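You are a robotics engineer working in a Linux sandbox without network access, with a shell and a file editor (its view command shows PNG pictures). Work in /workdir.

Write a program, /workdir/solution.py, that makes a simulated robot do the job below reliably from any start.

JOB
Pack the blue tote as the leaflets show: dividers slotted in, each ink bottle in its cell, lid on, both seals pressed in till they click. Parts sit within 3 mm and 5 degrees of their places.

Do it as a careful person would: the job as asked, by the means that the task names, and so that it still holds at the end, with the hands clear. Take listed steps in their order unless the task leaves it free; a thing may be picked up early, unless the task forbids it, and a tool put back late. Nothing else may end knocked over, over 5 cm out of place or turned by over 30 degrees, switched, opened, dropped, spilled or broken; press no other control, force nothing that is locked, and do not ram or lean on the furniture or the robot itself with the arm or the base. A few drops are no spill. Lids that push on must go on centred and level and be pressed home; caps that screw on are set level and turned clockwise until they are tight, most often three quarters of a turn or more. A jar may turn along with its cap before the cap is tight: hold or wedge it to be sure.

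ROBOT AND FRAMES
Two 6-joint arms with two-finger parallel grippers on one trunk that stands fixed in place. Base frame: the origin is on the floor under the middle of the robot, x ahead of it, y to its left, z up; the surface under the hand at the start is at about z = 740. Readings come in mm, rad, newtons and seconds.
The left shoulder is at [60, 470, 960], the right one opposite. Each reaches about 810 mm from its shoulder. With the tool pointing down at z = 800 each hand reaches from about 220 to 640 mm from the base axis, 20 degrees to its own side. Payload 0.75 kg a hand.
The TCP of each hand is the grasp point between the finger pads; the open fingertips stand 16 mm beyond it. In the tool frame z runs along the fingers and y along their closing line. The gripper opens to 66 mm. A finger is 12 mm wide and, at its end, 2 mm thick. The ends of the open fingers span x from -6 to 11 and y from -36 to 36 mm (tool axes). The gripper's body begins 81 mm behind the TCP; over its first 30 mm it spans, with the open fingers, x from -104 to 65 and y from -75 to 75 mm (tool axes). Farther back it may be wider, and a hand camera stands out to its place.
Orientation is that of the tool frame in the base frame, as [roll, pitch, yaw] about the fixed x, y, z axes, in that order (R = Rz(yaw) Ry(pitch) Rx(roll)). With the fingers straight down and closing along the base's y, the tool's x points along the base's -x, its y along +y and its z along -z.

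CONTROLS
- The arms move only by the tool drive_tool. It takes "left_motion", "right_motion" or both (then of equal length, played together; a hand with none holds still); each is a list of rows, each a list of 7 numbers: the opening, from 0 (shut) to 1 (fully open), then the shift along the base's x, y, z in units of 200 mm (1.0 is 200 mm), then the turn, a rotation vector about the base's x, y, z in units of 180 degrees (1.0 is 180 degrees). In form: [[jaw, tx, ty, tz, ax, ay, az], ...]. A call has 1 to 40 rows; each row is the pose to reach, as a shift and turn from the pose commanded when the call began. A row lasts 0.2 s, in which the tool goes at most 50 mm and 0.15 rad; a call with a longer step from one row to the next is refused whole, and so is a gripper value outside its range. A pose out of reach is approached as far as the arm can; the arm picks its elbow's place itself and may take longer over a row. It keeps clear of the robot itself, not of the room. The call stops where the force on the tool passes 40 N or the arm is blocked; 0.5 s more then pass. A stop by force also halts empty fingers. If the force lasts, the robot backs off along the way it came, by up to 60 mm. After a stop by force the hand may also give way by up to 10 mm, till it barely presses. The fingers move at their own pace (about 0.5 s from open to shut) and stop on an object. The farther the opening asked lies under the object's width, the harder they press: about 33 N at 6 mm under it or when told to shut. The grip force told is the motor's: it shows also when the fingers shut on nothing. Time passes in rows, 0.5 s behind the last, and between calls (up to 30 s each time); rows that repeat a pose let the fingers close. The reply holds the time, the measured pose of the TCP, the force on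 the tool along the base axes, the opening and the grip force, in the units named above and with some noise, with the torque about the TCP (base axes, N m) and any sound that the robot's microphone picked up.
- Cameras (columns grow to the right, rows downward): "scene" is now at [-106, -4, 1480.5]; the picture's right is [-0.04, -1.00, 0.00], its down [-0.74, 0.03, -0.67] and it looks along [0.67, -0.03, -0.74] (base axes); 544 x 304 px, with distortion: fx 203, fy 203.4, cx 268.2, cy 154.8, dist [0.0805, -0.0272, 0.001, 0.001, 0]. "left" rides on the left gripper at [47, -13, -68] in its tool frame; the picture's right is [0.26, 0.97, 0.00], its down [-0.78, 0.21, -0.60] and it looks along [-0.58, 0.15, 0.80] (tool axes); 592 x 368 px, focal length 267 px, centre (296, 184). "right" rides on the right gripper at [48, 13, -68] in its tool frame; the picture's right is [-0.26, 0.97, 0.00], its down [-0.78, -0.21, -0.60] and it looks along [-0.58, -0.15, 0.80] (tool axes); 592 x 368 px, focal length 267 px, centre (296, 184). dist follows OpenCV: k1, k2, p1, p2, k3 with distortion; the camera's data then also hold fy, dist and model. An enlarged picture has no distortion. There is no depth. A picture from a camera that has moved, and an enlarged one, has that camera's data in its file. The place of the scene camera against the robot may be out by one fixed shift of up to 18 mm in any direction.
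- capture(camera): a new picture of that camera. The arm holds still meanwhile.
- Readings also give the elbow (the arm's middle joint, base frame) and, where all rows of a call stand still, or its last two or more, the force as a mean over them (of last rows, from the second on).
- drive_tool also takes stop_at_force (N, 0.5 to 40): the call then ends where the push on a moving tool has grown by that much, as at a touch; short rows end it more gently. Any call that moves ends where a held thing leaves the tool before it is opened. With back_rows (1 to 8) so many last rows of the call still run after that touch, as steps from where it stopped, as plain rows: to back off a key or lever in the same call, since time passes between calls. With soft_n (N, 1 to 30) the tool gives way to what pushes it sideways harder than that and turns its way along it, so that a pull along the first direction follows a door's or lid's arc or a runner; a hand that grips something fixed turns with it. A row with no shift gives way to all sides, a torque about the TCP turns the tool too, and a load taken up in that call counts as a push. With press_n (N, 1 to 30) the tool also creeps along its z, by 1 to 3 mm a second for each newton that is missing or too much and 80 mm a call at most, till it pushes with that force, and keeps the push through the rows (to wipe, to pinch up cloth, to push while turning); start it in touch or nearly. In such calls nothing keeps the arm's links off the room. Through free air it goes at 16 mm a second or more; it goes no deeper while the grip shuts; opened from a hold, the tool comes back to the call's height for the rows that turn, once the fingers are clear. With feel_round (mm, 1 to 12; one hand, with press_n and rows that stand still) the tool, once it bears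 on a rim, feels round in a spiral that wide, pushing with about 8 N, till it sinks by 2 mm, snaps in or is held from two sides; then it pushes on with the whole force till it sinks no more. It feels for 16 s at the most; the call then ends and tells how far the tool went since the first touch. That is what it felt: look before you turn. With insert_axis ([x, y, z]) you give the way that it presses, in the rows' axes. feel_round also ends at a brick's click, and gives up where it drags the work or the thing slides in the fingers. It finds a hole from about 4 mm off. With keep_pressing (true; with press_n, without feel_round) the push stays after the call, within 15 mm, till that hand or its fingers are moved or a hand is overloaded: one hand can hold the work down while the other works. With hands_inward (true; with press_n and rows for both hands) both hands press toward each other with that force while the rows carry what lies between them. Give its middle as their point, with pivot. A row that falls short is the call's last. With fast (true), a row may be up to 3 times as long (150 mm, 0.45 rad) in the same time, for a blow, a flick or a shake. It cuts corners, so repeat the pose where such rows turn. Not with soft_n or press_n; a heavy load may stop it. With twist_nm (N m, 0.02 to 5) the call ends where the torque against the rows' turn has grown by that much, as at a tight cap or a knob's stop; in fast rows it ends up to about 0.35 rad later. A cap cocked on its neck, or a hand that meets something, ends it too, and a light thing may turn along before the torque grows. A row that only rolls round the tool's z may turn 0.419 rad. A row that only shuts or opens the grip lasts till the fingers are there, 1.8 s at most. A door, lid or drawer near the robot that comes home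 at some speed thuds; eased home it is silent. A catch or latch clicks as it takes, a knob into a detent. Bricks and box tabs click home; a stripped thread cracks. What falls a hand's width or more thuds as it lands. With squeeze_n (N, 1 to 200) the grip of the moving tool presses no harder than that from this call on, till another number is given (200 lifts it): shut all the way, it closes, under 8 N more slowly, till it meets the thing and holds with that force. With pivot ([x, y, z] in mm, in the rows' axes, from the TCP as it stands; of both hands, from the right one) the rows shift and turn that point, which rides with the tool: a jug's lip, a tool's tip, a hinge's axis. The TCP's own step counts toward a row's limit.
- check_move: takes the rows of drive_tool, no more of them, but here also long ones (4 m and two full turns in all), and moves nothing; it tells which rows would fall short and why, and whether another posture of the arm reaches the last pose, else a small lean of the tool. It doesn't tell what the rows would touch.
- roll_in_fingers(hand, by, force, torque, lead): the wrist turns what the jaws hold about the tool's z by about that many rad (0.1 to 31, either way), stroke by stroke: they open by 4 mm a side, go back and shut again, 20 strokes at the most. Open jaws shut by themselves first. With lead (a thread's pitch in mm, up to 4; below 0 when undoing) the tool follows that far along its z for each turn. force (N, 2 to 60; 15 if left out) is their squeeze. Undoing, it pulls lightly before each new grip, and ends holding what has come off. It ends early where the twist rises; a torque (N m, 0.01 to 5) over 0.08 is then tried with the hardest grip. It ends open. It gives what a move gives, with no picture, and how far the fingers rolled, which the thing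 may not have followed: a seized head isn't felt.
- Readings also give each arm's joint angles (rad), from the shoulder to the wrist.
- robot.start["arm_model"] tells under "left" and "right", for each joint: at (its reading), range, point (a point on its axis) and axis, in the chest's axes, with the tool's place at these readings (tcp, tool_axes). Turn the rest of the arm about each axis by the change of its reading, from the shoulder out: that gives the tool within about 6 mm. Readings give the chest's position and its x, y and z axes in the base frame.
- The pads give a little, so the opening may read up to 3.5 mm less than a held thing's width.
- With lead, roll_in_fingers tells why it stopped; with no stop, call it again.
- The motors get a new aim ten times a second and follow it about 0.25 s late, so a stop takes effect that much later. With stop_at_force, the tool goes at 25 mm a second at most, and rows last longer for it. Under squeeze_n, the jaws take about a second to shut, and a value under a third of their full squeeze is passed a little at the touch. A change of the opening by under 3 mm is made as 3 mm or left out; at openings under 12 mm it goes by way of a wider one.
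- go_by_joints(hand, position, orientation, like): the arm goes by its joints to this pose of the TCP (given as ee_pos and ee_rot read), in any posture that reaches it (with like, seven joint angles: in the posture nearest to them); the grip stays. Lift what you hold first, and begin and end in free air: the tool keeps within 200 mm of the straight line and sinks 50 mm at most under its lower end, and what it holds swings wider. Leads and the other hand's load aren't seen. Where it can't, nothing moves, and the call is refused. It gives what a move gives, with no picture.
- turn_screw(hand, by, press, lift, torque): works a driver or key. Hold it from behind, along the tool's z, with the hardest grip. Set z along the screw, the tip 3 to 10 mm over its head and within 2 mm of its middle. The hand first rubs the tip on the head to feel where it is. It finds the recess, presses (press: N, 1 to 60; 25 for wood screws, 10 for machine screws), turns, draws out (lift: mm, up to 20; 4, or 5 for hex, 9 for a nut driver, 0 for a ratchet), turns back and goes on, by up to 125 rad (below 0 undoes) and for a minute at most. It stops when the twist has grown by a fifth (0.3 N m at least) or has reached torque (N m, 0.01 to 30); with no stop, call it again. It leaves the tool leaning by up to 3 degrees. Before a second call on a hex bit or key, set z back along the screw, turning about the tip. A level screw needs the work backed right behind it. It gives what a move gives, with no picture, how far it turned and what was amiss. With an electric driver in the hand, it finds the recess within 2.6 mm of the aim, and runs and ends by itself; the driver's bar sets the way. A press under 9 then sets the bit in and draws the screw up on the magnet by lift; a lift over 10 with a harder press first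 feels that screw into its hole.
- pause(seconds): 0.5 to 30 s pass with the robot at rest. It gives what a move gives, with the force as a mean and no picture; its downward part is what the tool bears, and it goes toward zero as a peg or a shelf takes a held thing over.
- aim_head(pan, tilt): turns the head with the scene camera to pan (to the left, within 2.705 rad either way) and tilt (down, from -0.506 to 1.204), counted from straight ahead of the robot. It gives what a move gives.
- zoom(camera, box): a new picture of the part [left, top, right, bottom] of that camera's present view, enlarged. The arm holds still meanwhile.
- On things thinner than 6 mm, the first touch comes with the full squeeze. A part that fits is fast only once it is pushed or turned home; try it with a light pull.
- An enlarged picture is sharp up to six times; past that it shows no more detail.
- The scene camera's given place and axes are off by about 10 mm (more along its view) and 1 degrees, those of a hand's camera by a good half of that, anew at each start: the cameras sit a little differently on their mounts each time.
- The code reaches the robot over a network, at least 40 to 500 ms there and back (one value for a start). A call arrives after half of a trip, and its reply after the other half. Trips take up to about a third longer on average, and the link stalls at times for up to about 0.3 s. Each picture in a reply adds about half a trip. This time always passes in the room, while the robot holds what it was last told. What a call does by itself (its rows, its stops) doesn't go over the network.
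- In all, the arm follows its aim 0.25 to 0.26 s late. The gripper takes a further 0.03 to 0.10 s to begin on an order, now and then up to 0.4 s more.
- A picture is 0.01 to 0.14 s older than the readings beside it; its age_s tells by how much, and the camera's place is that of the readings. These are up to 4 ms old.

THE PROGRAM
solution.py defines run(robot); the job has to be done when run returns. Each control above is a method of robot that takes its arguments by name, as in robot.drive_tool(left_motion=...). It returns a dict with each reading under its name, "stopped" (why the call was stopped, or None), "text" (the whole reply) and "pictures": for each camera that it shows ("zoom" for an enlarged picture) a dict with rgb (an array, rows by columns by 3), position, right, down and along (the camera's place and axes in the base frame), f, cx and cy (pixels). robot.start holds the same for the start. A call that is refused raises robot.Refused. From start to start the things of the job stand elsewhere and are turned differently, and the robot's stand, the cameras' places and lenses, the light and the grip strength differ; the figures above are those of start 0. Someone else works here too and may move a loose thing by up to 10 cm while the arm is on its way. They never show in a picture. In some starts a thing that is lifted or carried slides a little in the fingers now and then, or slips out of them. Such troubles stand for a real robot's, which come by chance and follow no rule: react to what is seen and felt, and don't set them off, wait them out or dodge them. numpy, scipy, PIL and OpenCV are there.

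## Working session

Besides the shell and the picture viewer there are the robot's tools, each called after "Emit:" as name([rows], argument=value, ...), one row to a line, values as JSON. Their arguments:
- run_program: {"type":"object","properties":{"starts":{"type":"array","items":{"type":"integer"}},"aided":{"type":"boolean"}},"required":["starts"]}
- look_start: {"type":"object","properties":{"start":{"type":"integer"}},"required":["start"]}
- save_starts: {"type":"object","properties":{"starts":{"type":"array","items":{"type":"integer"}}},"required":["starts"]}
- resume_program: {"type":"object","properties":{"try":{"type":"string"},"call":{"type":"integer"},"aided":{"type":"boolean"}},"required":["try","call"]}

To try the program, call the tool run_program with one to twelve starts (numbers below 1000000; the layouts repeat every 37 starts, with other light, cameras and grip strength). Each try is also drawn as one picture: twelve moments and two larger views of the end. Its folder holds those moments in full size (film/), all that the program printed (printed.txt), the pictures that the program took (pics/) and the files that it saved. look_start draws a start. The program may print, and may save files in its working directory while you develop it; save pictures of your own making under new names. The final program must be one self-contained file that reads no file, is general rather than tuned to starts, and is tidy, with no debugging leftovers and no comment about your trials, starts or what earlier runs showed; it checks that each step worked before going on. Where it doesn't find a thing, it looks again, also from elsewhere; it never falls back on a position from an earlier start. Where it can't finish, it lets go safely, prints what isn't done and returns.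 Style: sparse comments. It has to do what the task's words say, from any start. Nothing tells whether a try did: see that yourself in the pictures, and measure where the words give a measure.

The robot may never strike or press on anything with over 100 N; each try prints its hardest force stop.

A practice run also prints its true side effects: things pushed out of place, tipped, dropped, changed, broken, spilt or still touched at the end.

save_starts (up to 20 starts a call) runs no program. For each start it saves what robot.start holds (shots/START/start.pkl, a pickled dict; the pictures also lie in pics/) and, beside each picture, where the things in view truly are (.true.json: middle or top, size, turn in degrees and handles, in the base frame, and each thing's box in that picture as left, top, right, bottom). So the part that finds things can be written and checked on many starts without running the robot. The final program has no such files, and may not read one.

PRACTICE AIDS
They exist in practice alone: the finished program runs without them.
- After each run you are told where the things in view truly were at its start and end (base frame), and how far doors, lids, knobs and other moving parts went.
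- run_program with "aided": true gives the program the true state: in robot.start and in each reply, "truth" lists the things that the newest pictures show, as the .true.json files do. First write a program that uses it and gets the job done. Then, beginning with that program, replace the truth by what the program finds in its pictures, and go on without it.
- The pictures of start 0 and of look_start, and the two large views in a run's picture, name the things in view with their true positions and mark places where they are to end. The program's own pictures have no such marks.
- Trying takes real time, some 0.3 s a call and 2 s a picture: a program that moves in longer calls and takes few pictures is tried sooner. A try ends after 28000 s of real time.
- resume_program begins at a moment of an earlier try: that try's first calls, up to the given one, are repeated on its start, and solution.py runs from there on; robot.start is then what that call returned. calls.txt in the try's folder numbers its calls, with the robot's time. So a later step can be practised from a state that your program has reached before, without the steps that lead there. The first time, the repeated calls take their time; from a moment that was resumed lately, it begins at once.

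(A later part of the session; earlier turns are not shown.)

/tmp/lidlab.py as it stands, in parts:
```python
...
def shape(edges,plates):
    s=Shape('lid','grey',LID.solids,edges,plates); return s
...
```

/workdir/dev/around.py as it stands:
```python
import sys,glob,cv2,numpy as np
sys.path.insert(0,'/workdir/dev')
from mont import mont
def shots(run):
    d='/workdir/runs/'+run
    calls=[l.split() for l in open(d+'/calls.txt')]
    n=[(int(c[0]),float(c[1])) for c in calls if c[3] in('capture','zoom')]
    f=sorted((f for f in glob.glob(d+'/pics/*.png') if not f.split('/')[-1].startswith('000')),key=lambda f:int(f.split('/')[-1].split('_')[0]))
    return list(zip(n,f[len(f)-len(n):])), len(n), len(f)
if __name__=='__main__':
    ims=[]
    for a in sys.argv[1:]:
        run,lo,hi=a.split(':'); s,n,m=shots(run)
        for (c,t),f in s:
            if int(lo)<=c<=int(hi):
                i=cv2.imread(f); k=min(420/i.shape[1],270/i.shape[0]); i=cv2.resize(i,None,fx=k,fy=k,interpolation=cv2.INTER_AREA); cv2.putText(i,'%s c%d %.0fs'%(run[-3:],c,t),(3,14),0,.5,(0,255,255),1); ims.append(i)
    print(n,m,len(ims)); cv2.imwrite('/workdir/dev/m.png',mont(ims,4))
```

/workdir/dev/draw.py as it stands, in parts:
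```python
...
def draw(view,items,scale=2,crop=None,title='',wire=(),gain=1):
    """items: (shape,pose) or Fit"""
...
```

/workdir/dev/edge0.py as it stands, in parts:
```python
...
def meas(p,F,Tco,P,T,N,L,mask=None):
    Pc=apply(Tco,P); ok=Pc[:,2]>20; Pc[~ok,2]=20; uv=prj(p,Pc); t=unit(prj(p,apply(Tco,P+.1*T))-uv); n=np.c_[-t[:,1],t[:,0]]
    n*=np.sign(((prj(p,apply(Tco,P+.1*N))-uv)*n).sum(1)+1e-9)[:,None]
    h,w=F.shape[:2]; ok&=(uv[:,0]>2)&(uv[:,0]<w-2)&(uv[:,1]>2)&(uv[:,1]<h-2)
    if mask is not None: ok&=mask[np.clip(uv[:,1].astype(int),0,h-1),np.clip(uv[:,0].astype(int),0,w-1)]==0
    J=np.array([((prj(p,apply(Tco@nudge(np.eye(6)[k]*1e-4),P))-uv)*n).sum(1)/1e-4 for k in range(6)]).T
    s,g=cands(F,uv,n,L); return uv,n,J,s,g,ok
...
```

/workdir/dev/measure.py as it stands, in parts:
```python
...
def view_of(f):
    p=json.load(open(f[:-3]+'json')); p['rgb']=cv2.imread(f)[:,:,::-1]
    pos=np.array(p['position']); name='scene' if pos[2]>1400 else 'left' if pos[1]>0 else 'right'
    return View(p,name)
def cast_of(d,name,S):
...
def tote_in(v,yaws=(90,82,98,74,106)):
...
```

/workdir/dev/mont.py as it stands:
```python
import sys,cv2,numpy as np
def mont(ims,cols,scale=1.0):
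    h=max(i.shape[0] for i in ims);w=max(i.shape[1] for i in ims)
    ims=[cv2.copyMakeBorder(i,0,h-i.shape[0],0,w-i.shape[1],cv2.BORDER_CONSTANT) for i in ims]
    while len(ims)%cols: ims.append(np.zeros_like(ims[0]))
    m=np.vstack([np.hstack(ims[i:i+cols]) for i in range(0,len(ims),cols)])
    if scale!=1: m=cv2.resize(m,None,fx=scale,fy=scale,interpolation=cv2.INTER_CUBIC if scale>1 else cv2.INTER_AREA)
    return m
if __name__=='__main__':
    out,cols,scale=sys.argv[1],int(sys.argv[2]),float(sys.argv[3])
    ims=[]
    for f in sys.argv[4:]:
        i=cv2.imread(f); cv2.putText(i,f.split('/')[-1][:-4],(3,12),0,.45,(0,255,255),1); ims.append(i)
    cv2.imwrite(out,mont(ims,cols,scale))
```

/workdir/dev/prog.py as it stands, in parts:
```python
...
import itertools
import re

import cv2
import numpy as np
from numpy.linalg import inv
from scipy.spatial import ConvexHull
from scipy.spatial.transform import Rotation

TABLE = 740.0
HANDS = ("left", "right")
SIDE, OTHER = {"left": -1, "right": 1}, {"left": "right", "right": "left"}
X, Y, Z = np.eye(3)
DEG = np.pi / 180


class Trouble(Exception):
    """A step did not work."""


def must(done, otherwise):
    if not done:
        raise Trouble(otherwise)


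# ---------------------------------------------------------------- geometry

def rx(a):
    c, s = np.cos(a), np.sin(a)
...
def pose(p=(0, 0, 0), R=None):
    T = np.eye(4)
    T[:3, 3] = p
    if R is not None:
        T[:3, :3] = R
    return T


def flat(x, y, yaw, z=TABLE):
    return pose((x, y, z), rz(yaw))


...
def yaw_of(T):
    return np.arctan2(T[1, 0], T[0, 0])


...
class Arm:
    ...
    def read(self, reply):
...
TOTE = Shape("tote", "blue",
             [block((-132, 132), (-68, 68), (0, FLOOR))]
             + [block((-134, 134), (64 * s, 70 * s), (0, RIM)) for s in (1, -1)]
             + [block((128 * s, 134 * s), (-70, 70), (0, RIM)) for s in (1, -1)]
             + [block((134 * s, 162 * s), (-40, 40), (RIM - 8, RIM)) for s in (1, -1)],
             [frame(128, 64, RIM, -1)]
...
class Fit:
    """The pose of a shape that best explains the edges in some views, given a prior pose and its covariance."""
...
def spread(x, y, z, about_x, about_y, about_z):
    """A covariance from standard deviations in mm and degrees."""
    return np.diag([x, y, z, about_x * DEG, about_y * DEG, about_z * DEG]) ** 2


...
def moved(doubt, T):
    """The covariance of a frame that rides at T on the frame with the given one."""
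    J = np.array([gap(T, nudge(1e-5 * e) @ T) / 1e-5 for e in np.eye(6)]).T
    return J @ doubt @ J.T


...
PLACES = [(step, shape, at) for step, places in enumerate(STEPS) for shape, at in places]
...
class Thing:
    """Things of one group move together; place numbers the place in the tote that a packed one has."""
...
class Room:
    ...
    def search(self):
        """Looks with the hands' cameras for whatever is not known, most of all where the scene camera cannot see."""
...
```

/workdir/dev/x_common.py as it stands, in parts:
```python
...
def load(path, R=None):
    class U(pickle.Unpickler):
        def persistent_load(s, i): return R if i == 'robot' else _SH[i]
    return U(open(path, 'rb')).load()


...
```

View /workdir/runs/047_start586/film.png

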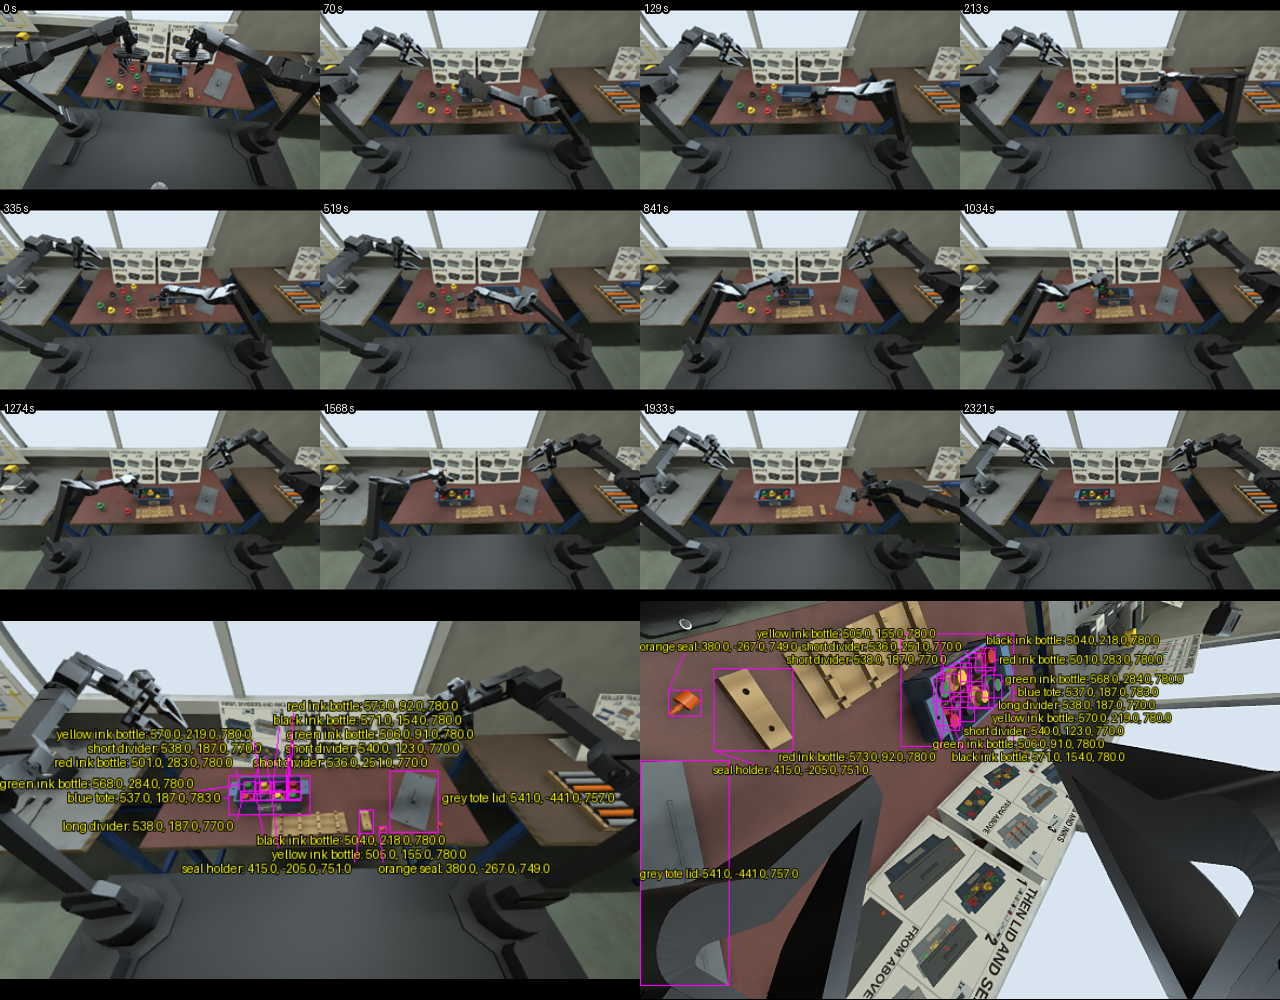

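```bash
cd /workdir; sed -n 808,822p solution.py; sed -n 985,1012p solution.py; sed -n 1850,1945p solution.py; nproc
```

```text
# ---------------------------------------------------------------- planning

MAP_X, MAP_Y = np.arange(200, 800, 2.0), np.arange(-760, 760, 2.0)
MAP = np.stack(np.meshgrid(MAP_X, MAP_Y, [TABLE], indexing="ij"), -1)[:, :, 0]
CELLS = {(x, y): colour for y, row in ((-32.5, ("green", "yellow", "black", "red")), (32.5, ("red", "black", "yellow", "green")))
         for x, colour in zip((96.5, 32, -32, -96.5), row)}
STEPS = [[(LONG, flat(0, 0, 0, FLOOR))],
         [(SHORT, flat(x, 0, np.pi / 2, FLOOR)) for x in (0, PITCH, -PITCH)],
         [(BOTTLE[colour], flat(x, y, 0, FLOOR)) for colour in BOTTLE for (x, y) in CELLS if CELLS[x, y] == colour],
         [(LID, flat(0, 0, 0, RIM - 6))],
         [(SEAL, flat(x, 0, 0, RIM - 12)) for x in (HOLE, -HOLE)]]
PLACES = [(step, shape, at) for step, places in enumerate(STEPS) for shape, at in places]
STAGE = (0, 0, 1, 2, 2)
BERTHS = np.array([flat(x, y, yaw * DEG) for yaw in (90, 82, 98) for x in range(450, 610, 10) for y in range(-240, 190, 20)])

@functools.lru_cache(None)
def snugness(k):
    """For place k: tool poses in the tote's frame, their grips, and how tight they are in the packed tote."""
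    step, shape, at = PLACES[k]
    T = flat(450, 0, np.pi / 2)
    inside = [Thing(s, T @ a) for i, (n, s, a) in enumerate(PLACES) if n <= step and i != k]
    access = Access(shape, [T @ at], final=True)
    return Relief([Thing(TOTE, T)] + inside, T @ at).crowding(T @ at @ access.ways, access.grips[0].width + 8)


def placing(k, totes):
    """The cost of filling place k, by the tote's pose, hand and grip."""
    step, shape, at = PLACES[k]
    target = Access(shape, totes @ at, lift_of(shape), True)
    target.cost += snugness(k)
    return target.table()


@functools.lru_cache(None)
def placing_at_berths(k):
    return placing(k, BERTHS)


def clearance(thing, totes):
    P = np.vstack([apply(inv(T) @ thing.pose, thing.shape.skin[::2]) for T in totes])
    return np.maximum(np.abs(P[:, 0]) - 134, np.abs(P[:, 1]) - 70).min()

        thing, grip = self.held[arm.hand]
        off = inv(goal) @ arm.tool() @ error @ inv(grip)
        return norm(off[:2, 3]) < 3 and off[2, 3] < ENTRY[thing.shape][1] + 4.5 and norm(off[:2, 2]) < 4 * DEG

    def lower(self, arm, goal, mark, error):
        """Leads the load in; tells whether it may be let go. A divider that binds in the fingers slides home by itself."""
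        thing = self.held[arm.hand][0]
        inside = ENTRY[thing.shape][1]
        if thing.shape in BOTTLES:
            if self.bring(arm, goal, inside, error) > 5:
                return False
            early = self.bring(arm, goal, 1.5, error)
            return early < 4 or self.bring(arm, goal, early + 2.5, error) < 4
        if not self.entered(arm, goal, error):
            self.bring(arm, goal, inside, error, False)
        error = self.sight(arm, mark, error, 0.5, False)
        if not self.entered(arm, goal, error):
            return False
        if thing.shape not in DIVIDERS:
            self.press(arm, self.aim(arm, goal, 0, error), 55 if thing.shape is SEAL else 20)
            return thing.shape is LID or arm.snapped
        for height in (32, 21, 11, 2):
            if self.aim(arm, goal, height, error)[2, 3] < arm.tool()[2, 3]:
                if self.bring(arm, goal, height, error, False) > 5 + 5 * min(thing.failures, 2):
                    break
        return arm.follow([arm.q] * 2, learn=False)

    def insert(self, arm, goal, mark):
        """Lines the load up over its place and leads it in; if it catches, tries a little to either side."""
        thing, error = self.held[arm.hand][0], np.eye(4)
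        arm.snapped = False
        if thing.shape in DIVIDERS and self.entered(arm, goal, error) and self.lower(arm, goal, mark, error):
            return
        self.withdraw(arm)
        T, mouth = self.aim(arm, goal, 0, error), ENTRY[thing.shape][0]
        clear = max(mouth, self.above(arm, T)[2, 3] - T[2, 3])
        self.travel(arm, shifted(T, clear * Z), 25)
        sideways = 1.4 * (thing.shape not in BOTTLES) * (X if thing.failures % 2 else Y)
        for goal in (goal, goal @ pose(sideways), goal @ pose(-sideways)):
            error = self.sight(arm, mark, error, 1)
            if clear > mouth + 10:
                self.bring(arm, goal, clear, error)
            self.bring(arm, goal, mouth, error)
            error = self.sight(arm, mark, error, 0.6)
            self.bring(arm, goal, mouth, error)
            if self.lower(arm, goal, mark, error):
                return
            self.bring(arm, goal, clear, error, False)
        raise Trouble(f"the {thing.name} does not go in")

    def press(self, arm, T, most):
        """Pushes straight down at T, harder step by step, till one step past the click; a light push then stays."""
        for force in range(0, most + 1, 5):
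            arm.load, last = -force / 9.81, arm.snapped
            if not arm.follow([arm.joints(T)] * 2, learn=False) or last:
                break
        arm.load = -0.7 * arm.snapped
        arm.follow([arm.q] * 2, learn=False)
        arm.load = 0.0

    def audit(self):
        """Checks the part last packed; before the lid, all the bottles."""
        top, views = self.top(), self.watch()
        packed = [t for t in self.things if t.place is not None and top is self.tote]
        for thing in [t for t in packed if t is self.fresh or t.shape in BOTTLES and self.undone()[0] is LID]:
            T, middle, slotted = thing.pose, thing.shape.middle, thing.shape in DIVIDERS
            wide = spread(0.5, 1, 14, 1, 4, 1) if slotted else spread(5, 5, 3, 3, 3, 1)
            fits = [Fit(thing.shape, T, moved(doubt, pose(-middle)), views, thing) for doubt in (spread(1.5, 1.5, 0.4, 0.2, 0.2, 0.2), wide)]
            fit = fits[fits[1].share > fits[0].share + 0.1]
            miss = gap(T @ pose(middle), fit.pose @ pose(middle))
            slack = 4 if slotted else 2.2 if placing(thing.place, top.pose[None]).min() < 5 else 3
            if fit.share > 0.5 and (norm(miss[int(slotted):3]) > slack or norm(miss[3:5]) > 4 * DEG):
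                thing.pose, thing.place, thing.group = fit.pose, None, None
                thing.failures += 1
            elif fit.share < 0.5 and self.coverage(thing, T, views) < 0.2:
                self.things.remove(thing)
            else:
                thing.failures = 0
        self.fresh = None

    def set_down(self, arm, goal, mark=None):
        self.travel(arm, self.above(arm, self.aim(arm, goal, 0, np.eye(4)), 16), 25)
        error = self.sight(arm, mark, np.eye(4), 1, False)
        self.bring(arm, goal, 6, error)
        self.bring(arm, goal, -1, error, False)

    def carry(self, arm, move):
        thing, mark = move.thing, self.top()
        goal = move.goal @ move.leave @ inv(move.take)
        if move.place is None:
            self.withdraw(arm)
            self.set_down(arm, goal, mark if goal[2, 3] > TABLE + RIM else None)
        else:
            self.insert(arm, goal, mark)
        thing.pose, thing.place, thing.group = goal, move.place, None if move.place is None else TOTE
        self.release(arm, move.thing, move.width)
2
```

```bash
cd /workdir; python3 - <<'E'
src=open('dev/measure.py').read()
head=src[:src.index('ims=[]')]
body='''
import re
times={l.split()[0]:int(re.search(r'dividers t=(\\d+)',l).group(1)) for l in open('/tmp/meas.txt') if 'dividers' in l}
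ims=[]
for run in sorted(times)[int(sys.argv[1])::2]:
    d='/workdir/runs/'+run; S,_,_=shots(run); casts={n:cast_of(d,n,S) for n in ('scene','left','right')}
    names=[]
    for (c,t),f in S:
        pos=json.load(open(f[:-3]+'json'))['position']; names.append(('scene' if pos[2]>1400 else 'left' if pos[1]>0 else 'right',f.endswith('zoom.png')))
    idx=[i for i in range(len(S)-2) if names[i:i+3]==[('scene',True),('left',True),('right',True)] and S[i+2][0][0]==S[i][0][0]+2]
    j=[k for k in idx if int(S[k][0][1])==times[run]][0]
    ws=[view_of(S[k][1]) for k in (j,j+1,j+2)]
    for v in ws: v.cast,v.level=casts[v.camera]
    f0=tote_in(ws[0]); U=flat(f0.pose[0,3],f0.pose[1,3],yaw_of(f0.pose)); ws[0].pose=U@inv(f0.pose)@ws[0].pose
    ds=[Thing(sh,U@at) for st,sh,at in PLACES if st<2]; ws[0].bodies=[(t,t.shape,t.pose) for t in ds+[Thing(TOTE,U)]]
    g=[ws[0]]
    for v in ws[1:]:
        f=tote_in(v,[yaw_of(U)/DEG+a for a in (0,5,-5)])
        if f.share>.7: v.pose=U@inv(f.pose)@v.pose; v.bodies=ws[0].bodies; g.append(v)
    out=[]
    for t in ds:
        m=pose(t.shape.middle); f=Fit(t.shape,t.pose,moved(spread(1,1,3,.5,1,.5),pose(-t.shape.middle)),g,t)
        e=inv(t.pose@m)@f.pose@m
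        out.append('[along%+.1f across%+.1f z%+.1f turn%.1f]'%(*e[:3,3],np.degrees(np.arccos(min(1,(np.trace(e[:3,:3])-1)/2)))))
    print(run[-3:],len(g),' '.join(out),S[j][1].split('/')[-1],flush=True)
    im=draw(ws[0],[(t.shape,t.pose) for t in []],1,title=run); cv2.imwrite('/tmp/dv_%s.png'%run[-3:],cv2.imread(S[j][1]))
'''
open('dev/divs.py','w').write(head+body)
E
(OMP_NUM_THREADS=1 timeout 400 python3 dev/divs.py 0 > /tmp/dv0.txt 2>&1 &
OMP_NUM_THREADS=1 timeout 400 python3 dev/divs.py 1 > /tmp/dv1.txt 2>&1; wait); sort /tmp/dv0.txt /tmp/dv1.txt
```

```text
579 1 [along+1.1 across-0.8 z-2.6 turn1.3] [along+0.5 across+0.8 z-1.3 turn0.4] [along+0.3 across+0.4 z-1.6 turn0.2] [along+0.6 across+1.0 z-1.3 turn0.2] 358_zoom.png
580 2 [along+0.5 across-0.2 z+0.6 turn0.2] [along+3.4 across-0.5 z+0.3 turn0.5] [along+2.2 across-0.0 z-0.4 turn0.7] [along+2.7 across+0.2 z-0.1 turn0.2] 369_zoom.png
581 2 [along+1.6 across-0.4 z+0.6 turn0.2] [along+2.8 across+0.0 z+0.2 turn0.5] [along+3.5 across-0.3 z+0.6 turn0.3] [along+3.1 across+0.1 z-0.0 turn0.3] 353_zoom.png
582 2 [along-0.4 across+0.4 z+0.3 turn0.1] [along+2.4 across+0.0 z+0.7 turn0.4] [along+3.7 across+0.3 z+0.1 turn0.4] [along+2.8 across+0.5 z+0.3 turn0.2] 355_zoom.png
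583 1 [along+1.2 across-0.2 z+0.8 turn0.1] [along+0.2 across-0.0 z-1.6 turn0.1] [along+0.0 across-0.2 z-0.4 turn0.2] [along+0.2 across+0.2 z-1.1 turn0.1] 342_zoom.png
584 3 [along+1.3 across-0.5 z+0.4 turn0.2] [along+3.6 across+0.3 z+0.9 turn0.3] [along+3.2 across+0.5 z+0.7 turn0.3] [along+3.1 across+0.2 z+0.8 turn0.1] 339_zoom.png
585 1 [along+0.3 across+0.3 z-0.8 turn0.1] [along+0.0 across+0.1 z-0.2 turn0.2] [along+0.1 across+0.2 z-0.7 turn0.1] [along+0.2 across+0.4 z-1.2 turn0.2] 349_zoom.png
586 3 [along+0.2 across-0.7 z+0.3 turn0.2] [along+3.3 across-0.2 z+0.2 turn0.4] [along+3.2 across-0.4 z+0.4 turn0.3] [along+3.3 across+0.2 z+0.1 turn0.4] 373_zoom.png
587 2 [along-1.0 across+0.1 z+0.1 turn0.2] [along+2.9 across-0.2 z+0.7 turn0.4] [along+2.1 across-0.0 z+0.3 turn0.3] [along+3.0 across-0.5 z-1.9 turn0.3] 387_zoom.png
588 2 [along-0.1 across-0.1 z+0.6 turn0.2] [along+0.1 across-0.1 z+0.2 turn0.2] [along+0.8 across-0.4 z-1.7 turn0.3] [along+2.3 across+0.2 z-0.1 turn0.1] 401_zoom.png
604 2 [along-0.2 across-0.1 z-2.3 turn0.2] [along+0.4 across+0.3 z+0.3 turn0.2] [along+0.4 across+0.0 z+0.3 turn0.2] [along+3.3 across+0.2 z-1.1 turn0.8] 312_zoom.png
606 2 [along-0.3 across-0.2 z-2.7 turn0.2] [along+3.2 across-0.3 z+0.4 turn0.4] [along+3.5 across-0.4 z+0.5 turn0.3] [along+2.9 across+0.0 z-0.1 turn0.2] 302_zoom.png
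```

```bash
cd /workdir; python3 - <<'E'
import cv2,numpy as np
ims=[]
for n in ('584','582','606','586'):
    im=cv2.imread('/tmp/dv_%s.png'%n); im=cv2.resize(im,(800,int(800*im.shape[0]/im.shape[1])),interpolation=cv2.INTER_CUBIC)
    cv2.putText(im,n,(8,24),0,.8,(255,255,255),2); ims.append(im)
h=max(i.shape[0] for i in ims); ims=[np.pad(i,((0,h-i.shape[0]),(0,0),(0,0))) for i in ims]
cv2.imwrite('/tmp/dvs.png',np.vstack([np.hstack(ims[:2]),np.hstack(ims[2:])]))
E
for d in runs/047_*; do echo "== $d"; cut -c1-110 $d/printed.txt; done
```

```text
== runs/047_start579
the tote is packed and sealed
== runs/047_start580
the tote is packed and sealed
== runs/047_start581
trying again: the arm was stopped
trying again: the hand was stopped
the tote is packed and sealed
== runs/047_start582
trying again: the green bottle is not where it was
trying again: the hand was stopped
trying again: the hand was stopped
trying again: the hand does not get round the tote
the tote is packed and sealed
== runs/047_start583
trying again: the yellow bottle is not where it was
trying again: the hand does not get round the seal
trying again: the seal does not go in
the tote is packed and sealed
== runs/047_start584
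the tote is packed and sealed
== runs/047_start585
trying again: the tote is not where it was
the tote is packed and sealed
== runs/047_start586
trying again: the green bottle is not where it was
trying again: the hand was stopped
stopped: no black bottle is in sight and reach
not in place: black bottle, lid, seal, seal
== runs/047_start587
the tote is packed and sealed
== runs/047_start588
trying again: the green bottle is not where it was
the tote is packed and sealed
== runs/047_start604
trying again: the seal has come out of its catch
the tote is packed and sealed
== runs/047_start606
trying again: the yellow bottle is not where it was
the tote is packed and sealed
```

View /tmp/dvs.png

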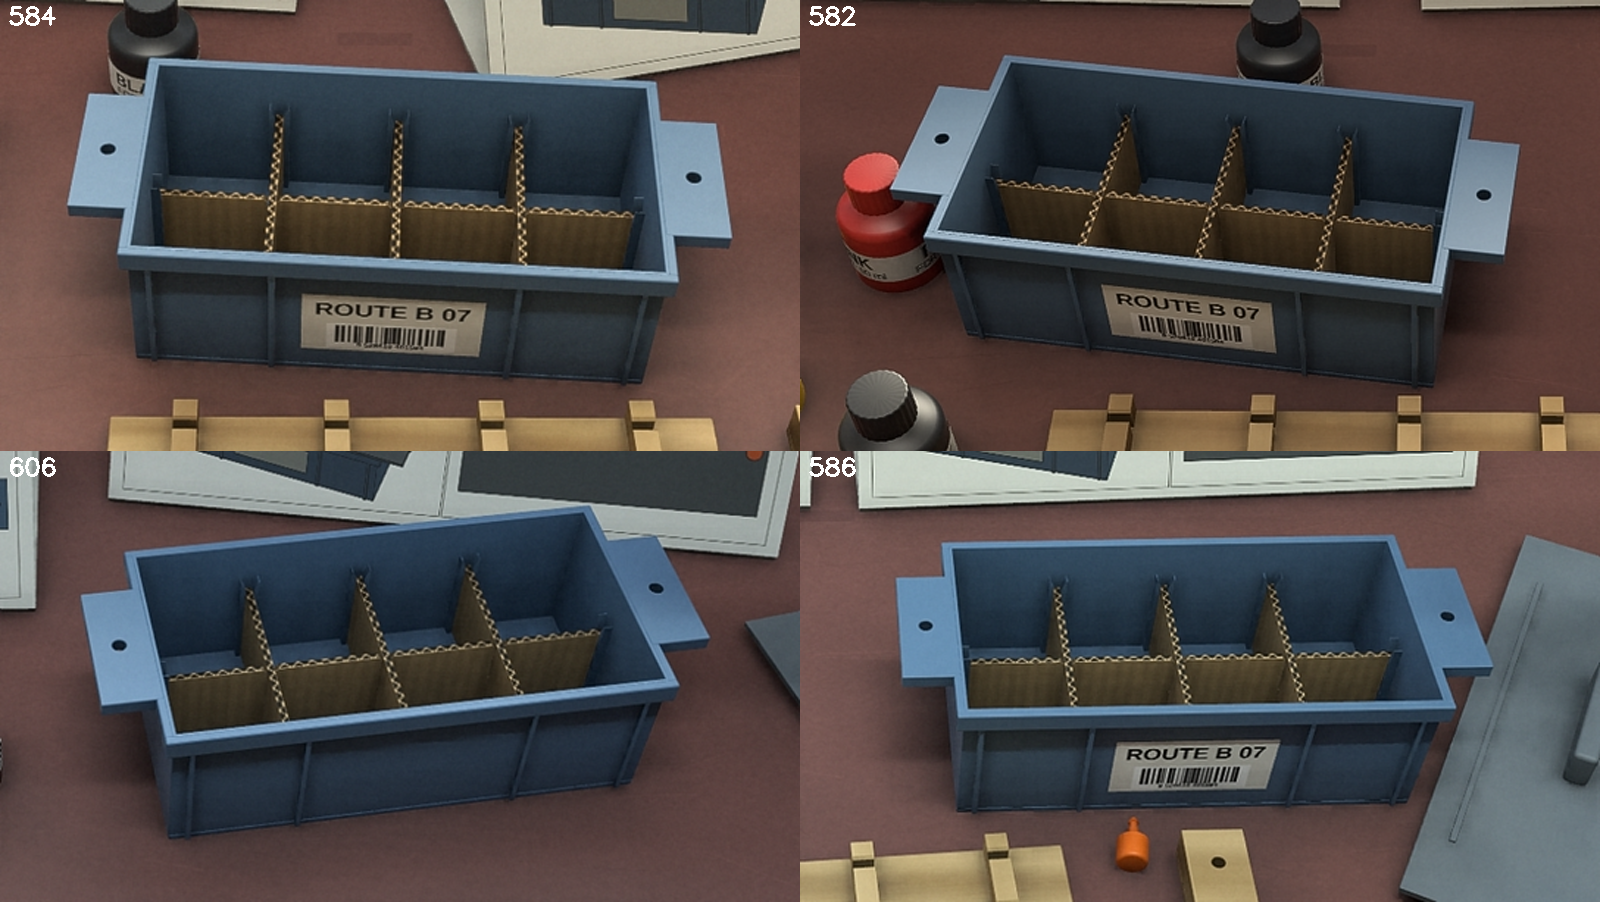

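```bash
cd /workdir; head -5 runs/047_start581/calls.txt | cut -c1-250; for n in 581 582 586; do echo "== $n"; grep -n -i -E "stop|left the|slip|thud|block" runs/047_start$n/calls.txt | grep -v -i "stop_at" | cut -c1-260 | head; done; cat dev/around.py; grep -n -B8 -A3 -E "was stopped" solution.py | cut -c1-170
```

```text
1 1.7 s go_by_joints
2 3.6 s go_by_joints
3 4.8 s aim_head
4 4.8 s capture
5 5.0 s zoom
== 581
== 582
== 586
import sys,glob,cv2,numpy as np
sys.path.insert(0,'/workdir/dev')
from mont import mont
def shots(run):
    d='/workdir/runs/'+run
    calls=[l.split() for l in open(d+'/calls.txt')]
    n=[(int(c[0]),float(c[1])) for c in calls if c[3] in('capture','zoom')]
    f=sorted((f for f in glob.glob(d+'/pics/*.png') if not f.split('/')[-1].startswith('000')),key=lambda f:int(f.split('/')[-1].split('_')[0]))
    return list(zip(n,f[len(f)-len(n):])), len(n), len(f)
if __name__=='__main__':
    ims=[]
    for a in sys.argv[1:]:
        run,lo,hi=a.split(':'); s,n,m=shots(run)
        for (c,t),f in s:
            if int(lo)<=c<=int(hi):
                i=cv2.imread(f); k=min(420/i.shape[1],270/i.shape[0]); i=cv2.resize(i,None,fx=k,fy=k,interpolation=cv2.INTER_AREA); cv2.putText(i,'%s c%d %.0fs'%(run[-3:],c,t),(3,14),0,.5,(0,255,255),1); ims.append(i)
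    print(n,m,len(ims)); cv2.imwrite('/workdir/dev/m.png',mont(ims,4))
1470-        lows = [apply(T, points)[:, 2].min() for T in (start, goal)]
1471-        far = norm((start - goal)[:2, 3]) > 150
1472-        for level in np.arange(TABLE + RIM + 8 if far else min(lows + [1000]), 1100, 12):
1473-            a, b = (arm.joints(within_reach(hand, shifted(T, (level - low) * Z)) if level > low else T) for T, low in zip((start, goal), lows))
1474-            T = np.array([forward(hand, q + arm.offset) for q in np.linspace(a, b, int(np.abs(b - a).max() / 0.04) + 2)])
1475-            if relief.rise(T, points, 16).max() <= 0:
1476-                break
1477-        stops = [q for q, low in zip((a, b), lows) if level > low + 1]
1478:        must(arm.swing(*stops, arm.joints(goal), pace=pace), "the arm was stopped")
1479-
1480-    def rest(self, hand):
1481-        arm = self.arms[hand]
--
1776-        self.check_near(mark, views)
1777-        fit = Fit(mark.shape, mark.pose, resting(mark, 1, 0.5 if mark.group else 2), views[:1], mark)
1778-        must(fit.share > (0.6 if mark.shape.radius > 150 else 0.35) or fit.expected < 40, f"the {mark.name} is not where it was")
1779-        if fit.share > 0.7 and fit.count > 30:
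1780-            self.shove(mark, fit.pose)
1781-        T = thing.pose @ move.take
1782-        arm.grip(self.opening(thing, T, move.width), 2)
1783-        for height in sorted({self.above(arm, T)[2, 3] - T[2, 3], 12}, reverse=True):
1784:            must(arm.slide(within_reach(arm.hand, shifted(T, height * Z), 597)), "the hand was stopped")
1785-            arm.settle(within_reach(arm.hand, shifted(T, height * Z), 597), 1.0, 3, learn=height > 12)
1786:        must(arm.slide(T, learn=False), "the hand was stopped")
1787-        must(norm(arm.settle(T, 1.0, 3, learn=False) * [0.7, 0.7, 1]) < 3.5, f"the hand does not get round the {thing.name}")
1788-
1789-    def rake(self, arm, move):
--
1805-        if self.held.pop(arm.hand, None):
1806-            self.begun = None
1807-        arm.load = 0.0
1808-        arm.grip(self.opening(thing, arm.tool(), width))
1809-        self.withdraw(arm)
1810-
1811-    def withdraw(self, arm):
1812-        over = within_reach(arm.hand, shifted(self.above(arm, arm.tool(), 8), 3 * Z), 595)
1813:        must(arm.slide(over, 8, learn=False), "the hand was stopped")
1814-
1815-    def sight(self, arm, mark, error, play, needed=True):
1816-        """Measures how the load sits in the fingers, and gives the tool's true pose within the one that is read."""
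--
1835-
1836-    def aim(self, arm, goal, height, error):
1837-        """The pose to be read when the load is at this height over the goal."""
1838-        return shifted(goal @ self.held[arm.hand][1] @ inv(error), height * Z)
1839-
1840-    def bring(self, arm, goal, height, error, free=True):
1841-        """Takes the load to this height over the goal; tells how far above that it stays."""
1842-        T = self.aim(arm, goal, height, error)
1843:        must(arm.slide(T, 4, free and height > 10), "the hand was stopped")
1844-        if free:
1845-            arm.settle(T, 0.6, point=apply(inv(T), goal[:3, 3] + height * Z), learn=height > 10)
1846-        return arm.tool()[2, 3] - T[2, 3]
```

```bash
cd /workdir; sed -n 1975,2053p solution.py | cut -c1-170; for n in 581 582; do echo "== $n"; awk '{c=substr($4,1,1); if($4=="drive_tool")c="d"; printf "%s", (NR%100==1? "\n"$1"@"$2" ":"") c}' runs/047_start$n/calls.txt; echo; done
```

```text
        return self.drag(arm, move) if move.thing is self.top() else self.carry(arm, move)

    def check_hold(self):
        """Forgets a thing that has slipped out of the fingers."""
        move = self.begun
        if move and self.arms[move.hand].width < max(1.2, 0.6 * move.width):
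            self.things.remove(move.thing)
            self.fallen.add(move.thing.shape)
            self.release(self.arms[move.hand], move.thing, move.width)

    def recover(self, move):
        """Draws back after a failed move, keeping hold of what is still in the hand."""
        arm = self.arms[move.hand]
        move.thing.failures += 1
        if arm.hand in self.held:
            self.check_hold()
            self.withdraw(arm)
        else:
            self.release(arm, move.thing, max(move.width, arm.width - 9))

    def forget(self, stuck):
        """Loose things that keep failing, or that no move can be found for, are to be looked for anew."""
        due = [PLACES[k][1] for k in Planner(self.things, self.table).now] if stuck else []
        kept = [thing for thing, grip in self.held.values()] + self.find(RACK)
        self.things = [t for t in self.things if t.group is TOTE or t in kept or t.failures != 4 and t.shape not in due]

    def next_move(self):
        for attempt in range(4):
            with contextlib.suppress(Trouble):
                self.check_hold()
                self.survey()
                self.forget(attempt % 2)
                if self.lacking() != self.missed or attempt:
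                    self.search()
                    self.missed = self.lacking()
                self.audit()
                move = Planner(self.things, self.table, self.begun).next(self.left)
                if move:
                    return move
        raise Trouble(f"no {self.undone()[0].name} is in sight and reach")

    def undone(self):
        return [shape for k, (step, shape, at) in enumerate(PLACES) if all(t.place != k for t in self.things)]

    def work(self):
        self.begin()
        for count in range(70):
            if not self.undone():
                return
            move = self.next_move()
            must(move.thing.failures < 8, f"the {move.thing.name} could not be handled")
            try:
                self.perform(move)
            except (Trouble, self.robot.Refused) as trouble:
                print(f"trying again: {trouble}")
                with contextlib.suppress(Trouble):
                    self.recover(move)

    def finish(self):
        """Puts back whatever is still held, and takes the hands clear."""
        for hand, arm in self.arms.items():
            with contextlib.suppress(Trouble, self.robot.Refused):
                if hand in self.held:
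                    self.set_down(arm, self.begun.origin)
                    self.release(arm, self.begun.thing, self.begun.width)
                if self.table:
                    self.rest(hand)


def run(robot):
    packer = Packer(robot)
    try:
        packer.work()
    except (Trouble, robot.Refused) as trouble:
        print(f"stopped: {trouble}")
    finally:
        packer.finish()
    undone = packer.undone()
    print("not in place: " + ", ".join(shape.name for shape in undone) if undone else "the tote is packed and sealed")
== 581

1@1.7 ggaczzzdcdcddcddcdcdcdcdzdcdcdcdcdcdcdcdzzzdzzzzzzzzzzzzzzzzzzzzzzzzdcdczddddddddddddddddddddddzzzzz
101@171.4 zdcdczddddddddczzdddddddddczzdddczzdddddddddzzzzzzdcdczddddddddddczzddddddddddczzdddddczzdddddddddzz
201@321.9 zzzzdcdczddddddddddddddczzddddddddczzdddddczzdddddddddzzzzzzdcdczdddddddddddczzddddddddddddczzddddcz
301@466.5 zdddddddddzzzzzzdcdczdddddddddddddddddddddddzzzzzzdzdczdddddddddddddczzdddddddddczzdddddddddddddzzzz
401@625.0 zzdzdczddddddddczzddddddddddddddczzddddddddddddddzzzzzzdzdczdddddddddczzddddddddczzddddddddddddddddd
501@786.4 ddzzzzzzdzdczdddddddddddczzdddddddczzdddddddddddddddzzzzzzdzdczdddddddczdddddddddzzzzzzzzdczdddddddd
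601@931.6 ddddddddddddzzzzzzzdzdczdddddddddddddddgddzzzzzzzzzzdzdczddddddddczzddddddczzddddddddddzzzzzzdzdczdd
701@1085.4 dddddddczzdddddddddczzddddddddddddddddddddddzzzzzzdzdczddddddddczzddddddddddddczzddddddddddddddddzzz
801@1236.6 zzzdzdczdddddddddddddczzddddddczzddddddddddddddzzzzzzdzdczddddddddczzddddddddddddddczzdddddddddddddd
901@1387.8 dddddzzzzzzzzdzdczdddddddddddddczzdddczzdddddddddddddddddzzzzzzzdzdczdddddddddczzddddddczzdddddddddd
1001@1530.8 ddddzzzzzzdcdczddddddddddddddddddddddddzzzzzzdzdczddddddddddgddzzzzzzzzzzdzdczddddddddddddczzddddddd
1101@1713.2 ddddczzdddddddddddddddddddzzzzzzdzdczddddddddddddczzdddddddddczzddddddddddddddzzzzzzdcdczddddddddddc
1201@1871.5 zzdddddczzddddddddczzddddddddddzzzzzzdzdczdddddddddddddddczzdczzdddczzddddddddddddddzzzzzzdzdczddddd
1301@2022.4 ddddczzdczzddczzdddddddddddddd
== 582

1@1.7 ggaczzzdcdcdcddcdcdcdcdzdcdcdcdcdcdcdcdzzzzzzzzzzzzzzzzzzzzzzzzzzzzdczddddddddddddddddddddzzzzzzdcdc
101@182.1 zdddddddddddczzddddddddddddczzddczzdddddddddzzzzzzdcdczdddddddddczzdddddddddddczzddddczzdddddddddzzz
201@333.2 zzzdcdczddddddddddddczzdddddddddczzdddddddczzddddddddddzzzzzzdcdczdddddddddddczzddddddczzddddddddczz
301@497.0 ddddddddddzzzzzzzdcdczdddddddddddddddzzzzzzdzdczddddddddddddczzddddddddczzddddddddzzzzzzdzdczddddddd
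401@653.7 czzddddddddddddczzddddddddddddddddddzzzzzzdzdczdddddddczzdddddddczzddddddddddddddddzzzzzzdzdczdddddd
501@799.8 ddczzdddddczzdddddddddddddddddddzzzzzzdzdddzzzzzzzzdzdczddddddddczzddddddddczzdddddddddddddddzzzzzzd
601@950.6 zdczdddddddczzdddddddddddddczzddddddddddddddddddddzzzzzzdzdczddddddddddddczzdddddczzdddddddddddddddz
701@1109.6 zzzzzdzdczddddddddddddczdddddddzzzzzzzzdczddddddddddddddddddddddzzzzzzzdczdddddddddddddddddddddddzzz
801@1281.3 zzzddzdczdddddddddddddczzdddddddddddczzddddddddddddzzzzzzdzdczddddddddddczzdddczzdddddddddddddddzzzz
901@1441.3 zzzzzzzdzdczdddddddddczzddddddddddczzdddddddddzzzzzzzzzzdzdczddddddddczzddddczzddddddddddddddddzzzzz
1001@1585.9 zzzzdzdczddddddddddgddzzzzzzzzzzzdzdczddddddddddddgddzzzzzzzzzzzdzdczddddddddddczzddddddddddddddczzd
1101@1733.7 dddddddddddddddzzzzzzzzdzdczddddddddddczzddddddddddczzdddddddddddddzzzzzzzdzdczdddddddddczzddddddddc
1201@1887.4 zzdddddddddzzzzzzzdczdddddddddddddzzzzzzzdczdddddddddddddddddddddddddzzzzzzdzdczdddddddddddczzdddddd
1301@2077.4 dczzddddddddddddddddddzzzzzzzzzzzzzdzdczddddddddczzdddddddddddddczzddddddddddzzzzzzzzzzzzdzdczdddddd
1401@2213.5 dddddddczzddddddddddddddczzddddddddddddddddddzzzzzzzzzzzdzdczddddddddddczzddddddddddddddczzddddddddd
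1501@2360.3 dddddzzzzzzzzzzdzdczdddddddddddddczzddddczzdddddddddddddzzzzzzzzzdzdczdddddddddddddczzddddddczzddddd
1601@2507.5 ddddddddddddzzzzzzzzdzdczddddddddddczzddddddddddddczzdddddddddddddddzzzzzzzdzdczddddddddddddczdddddd
1701@2664.6 dzzzzzzzddzdczddddddddczddddddddddzzzzzzzdzdczddddddddddczzdddddddddczzddddddddddddzzzzzzdcdczdddddd
1801@2828.2 ddddczzdddddddczzddddddddczzddddddddddzzzzzzdzdczdddddddddczzdddddddddzzzzzzzdzdczdddddddddddczzdddd
1901@2994.4 dddczzddddddddczzddddddddddddzzzzzzdzdczdddddddczzddddddddddddzzzzzzzdzdczdddddddddddczzdddczzddczzd
2001@3140.3 dddddddddddd
```

View /workdir/runs/047_start582/film.png

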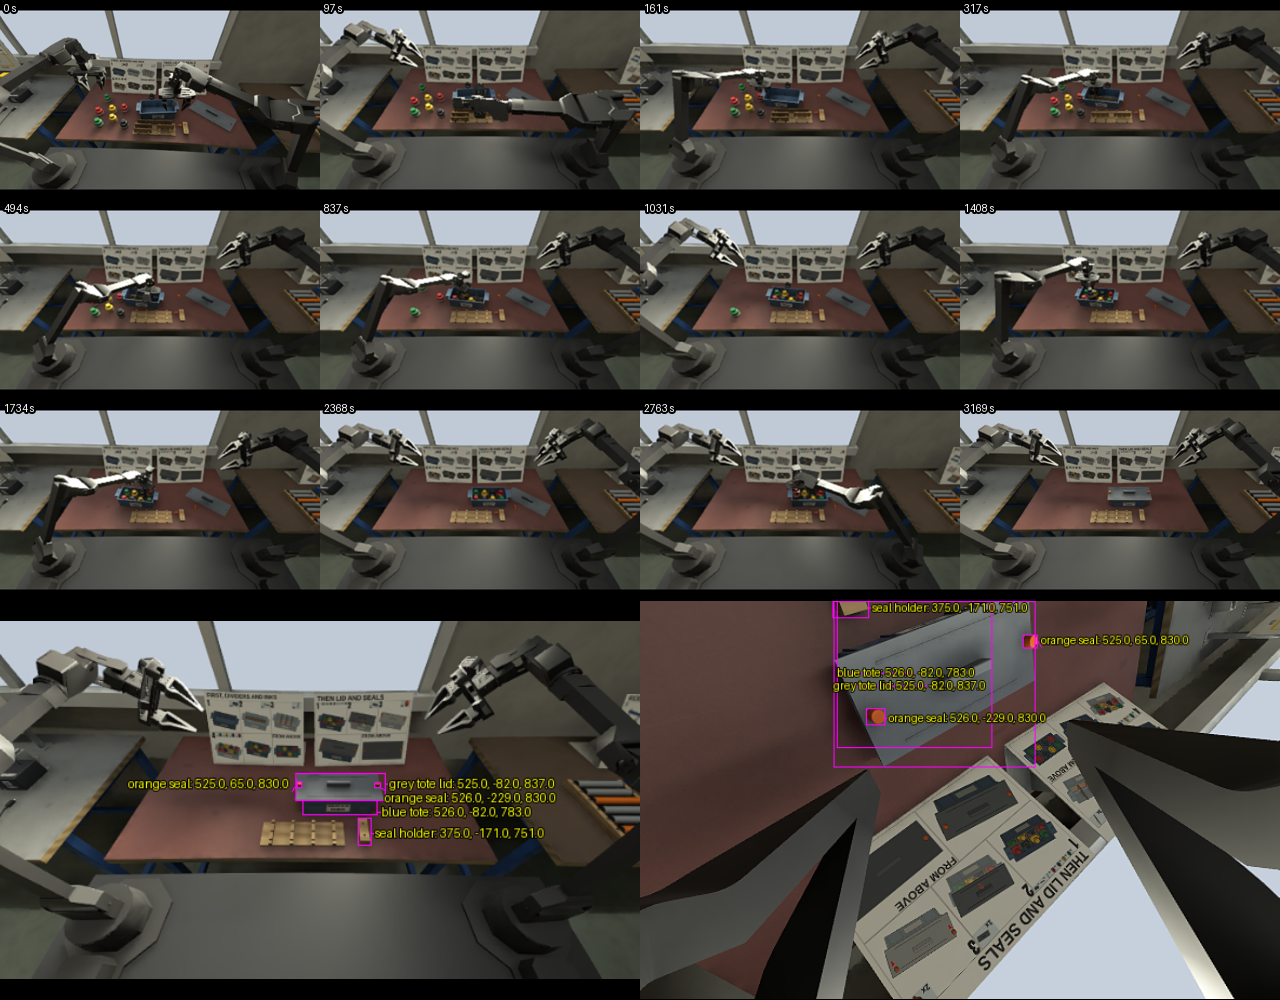

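View /workdir/runs/047_start581/film.png

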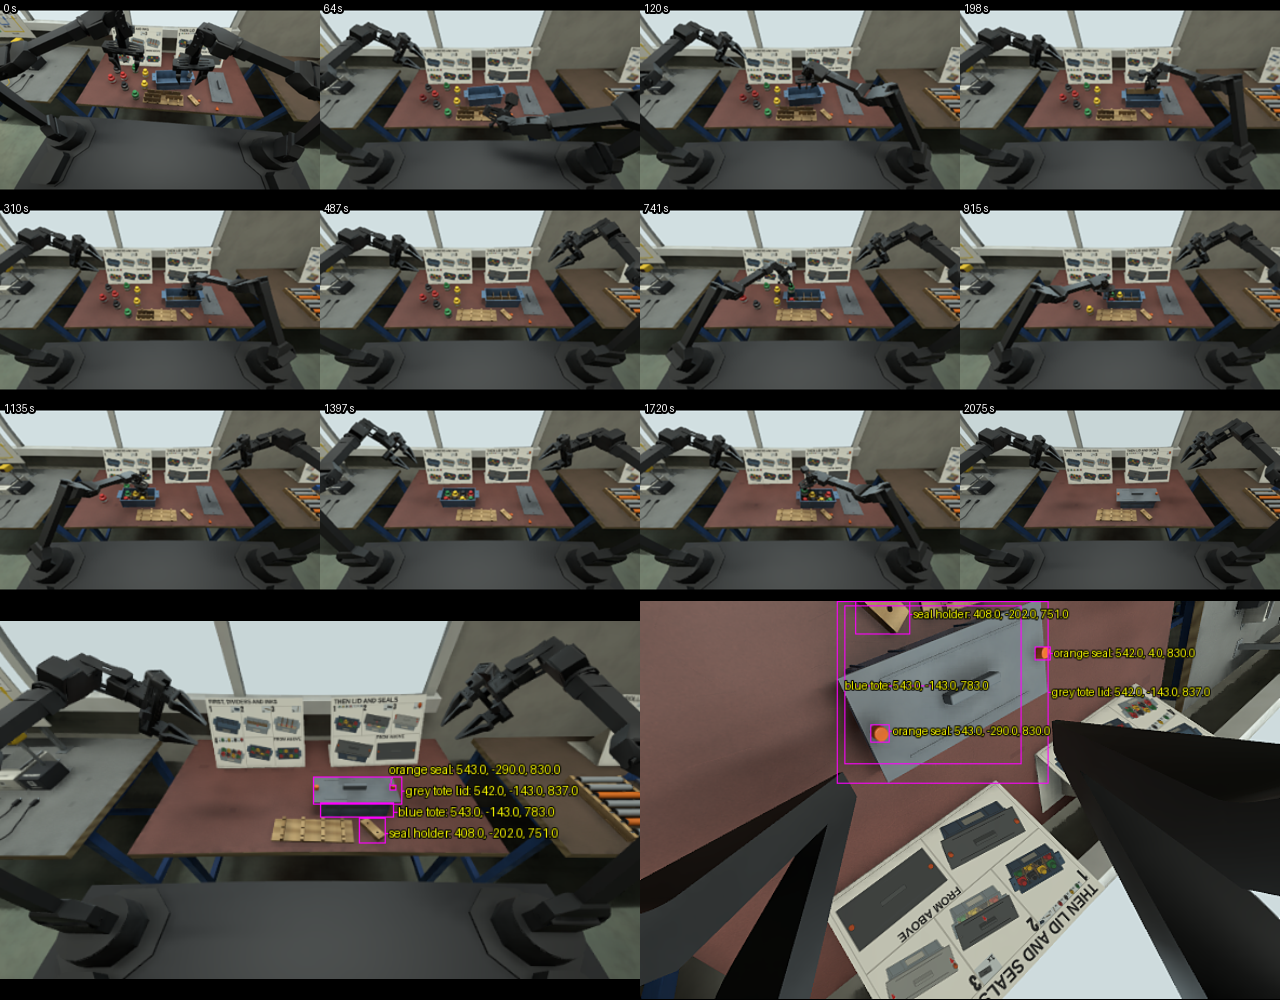

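```bash
cd /workdir; python3 dev/around.py 047_start581:623:623 047_start581:643:645 047_start581:1049:1049 047_start581:1064:1066 047_start582:1009:1009 047_start582:1023:1025 047_start582:1038:1038 047_start582:1054:1056
```

```text
693 693 16
```

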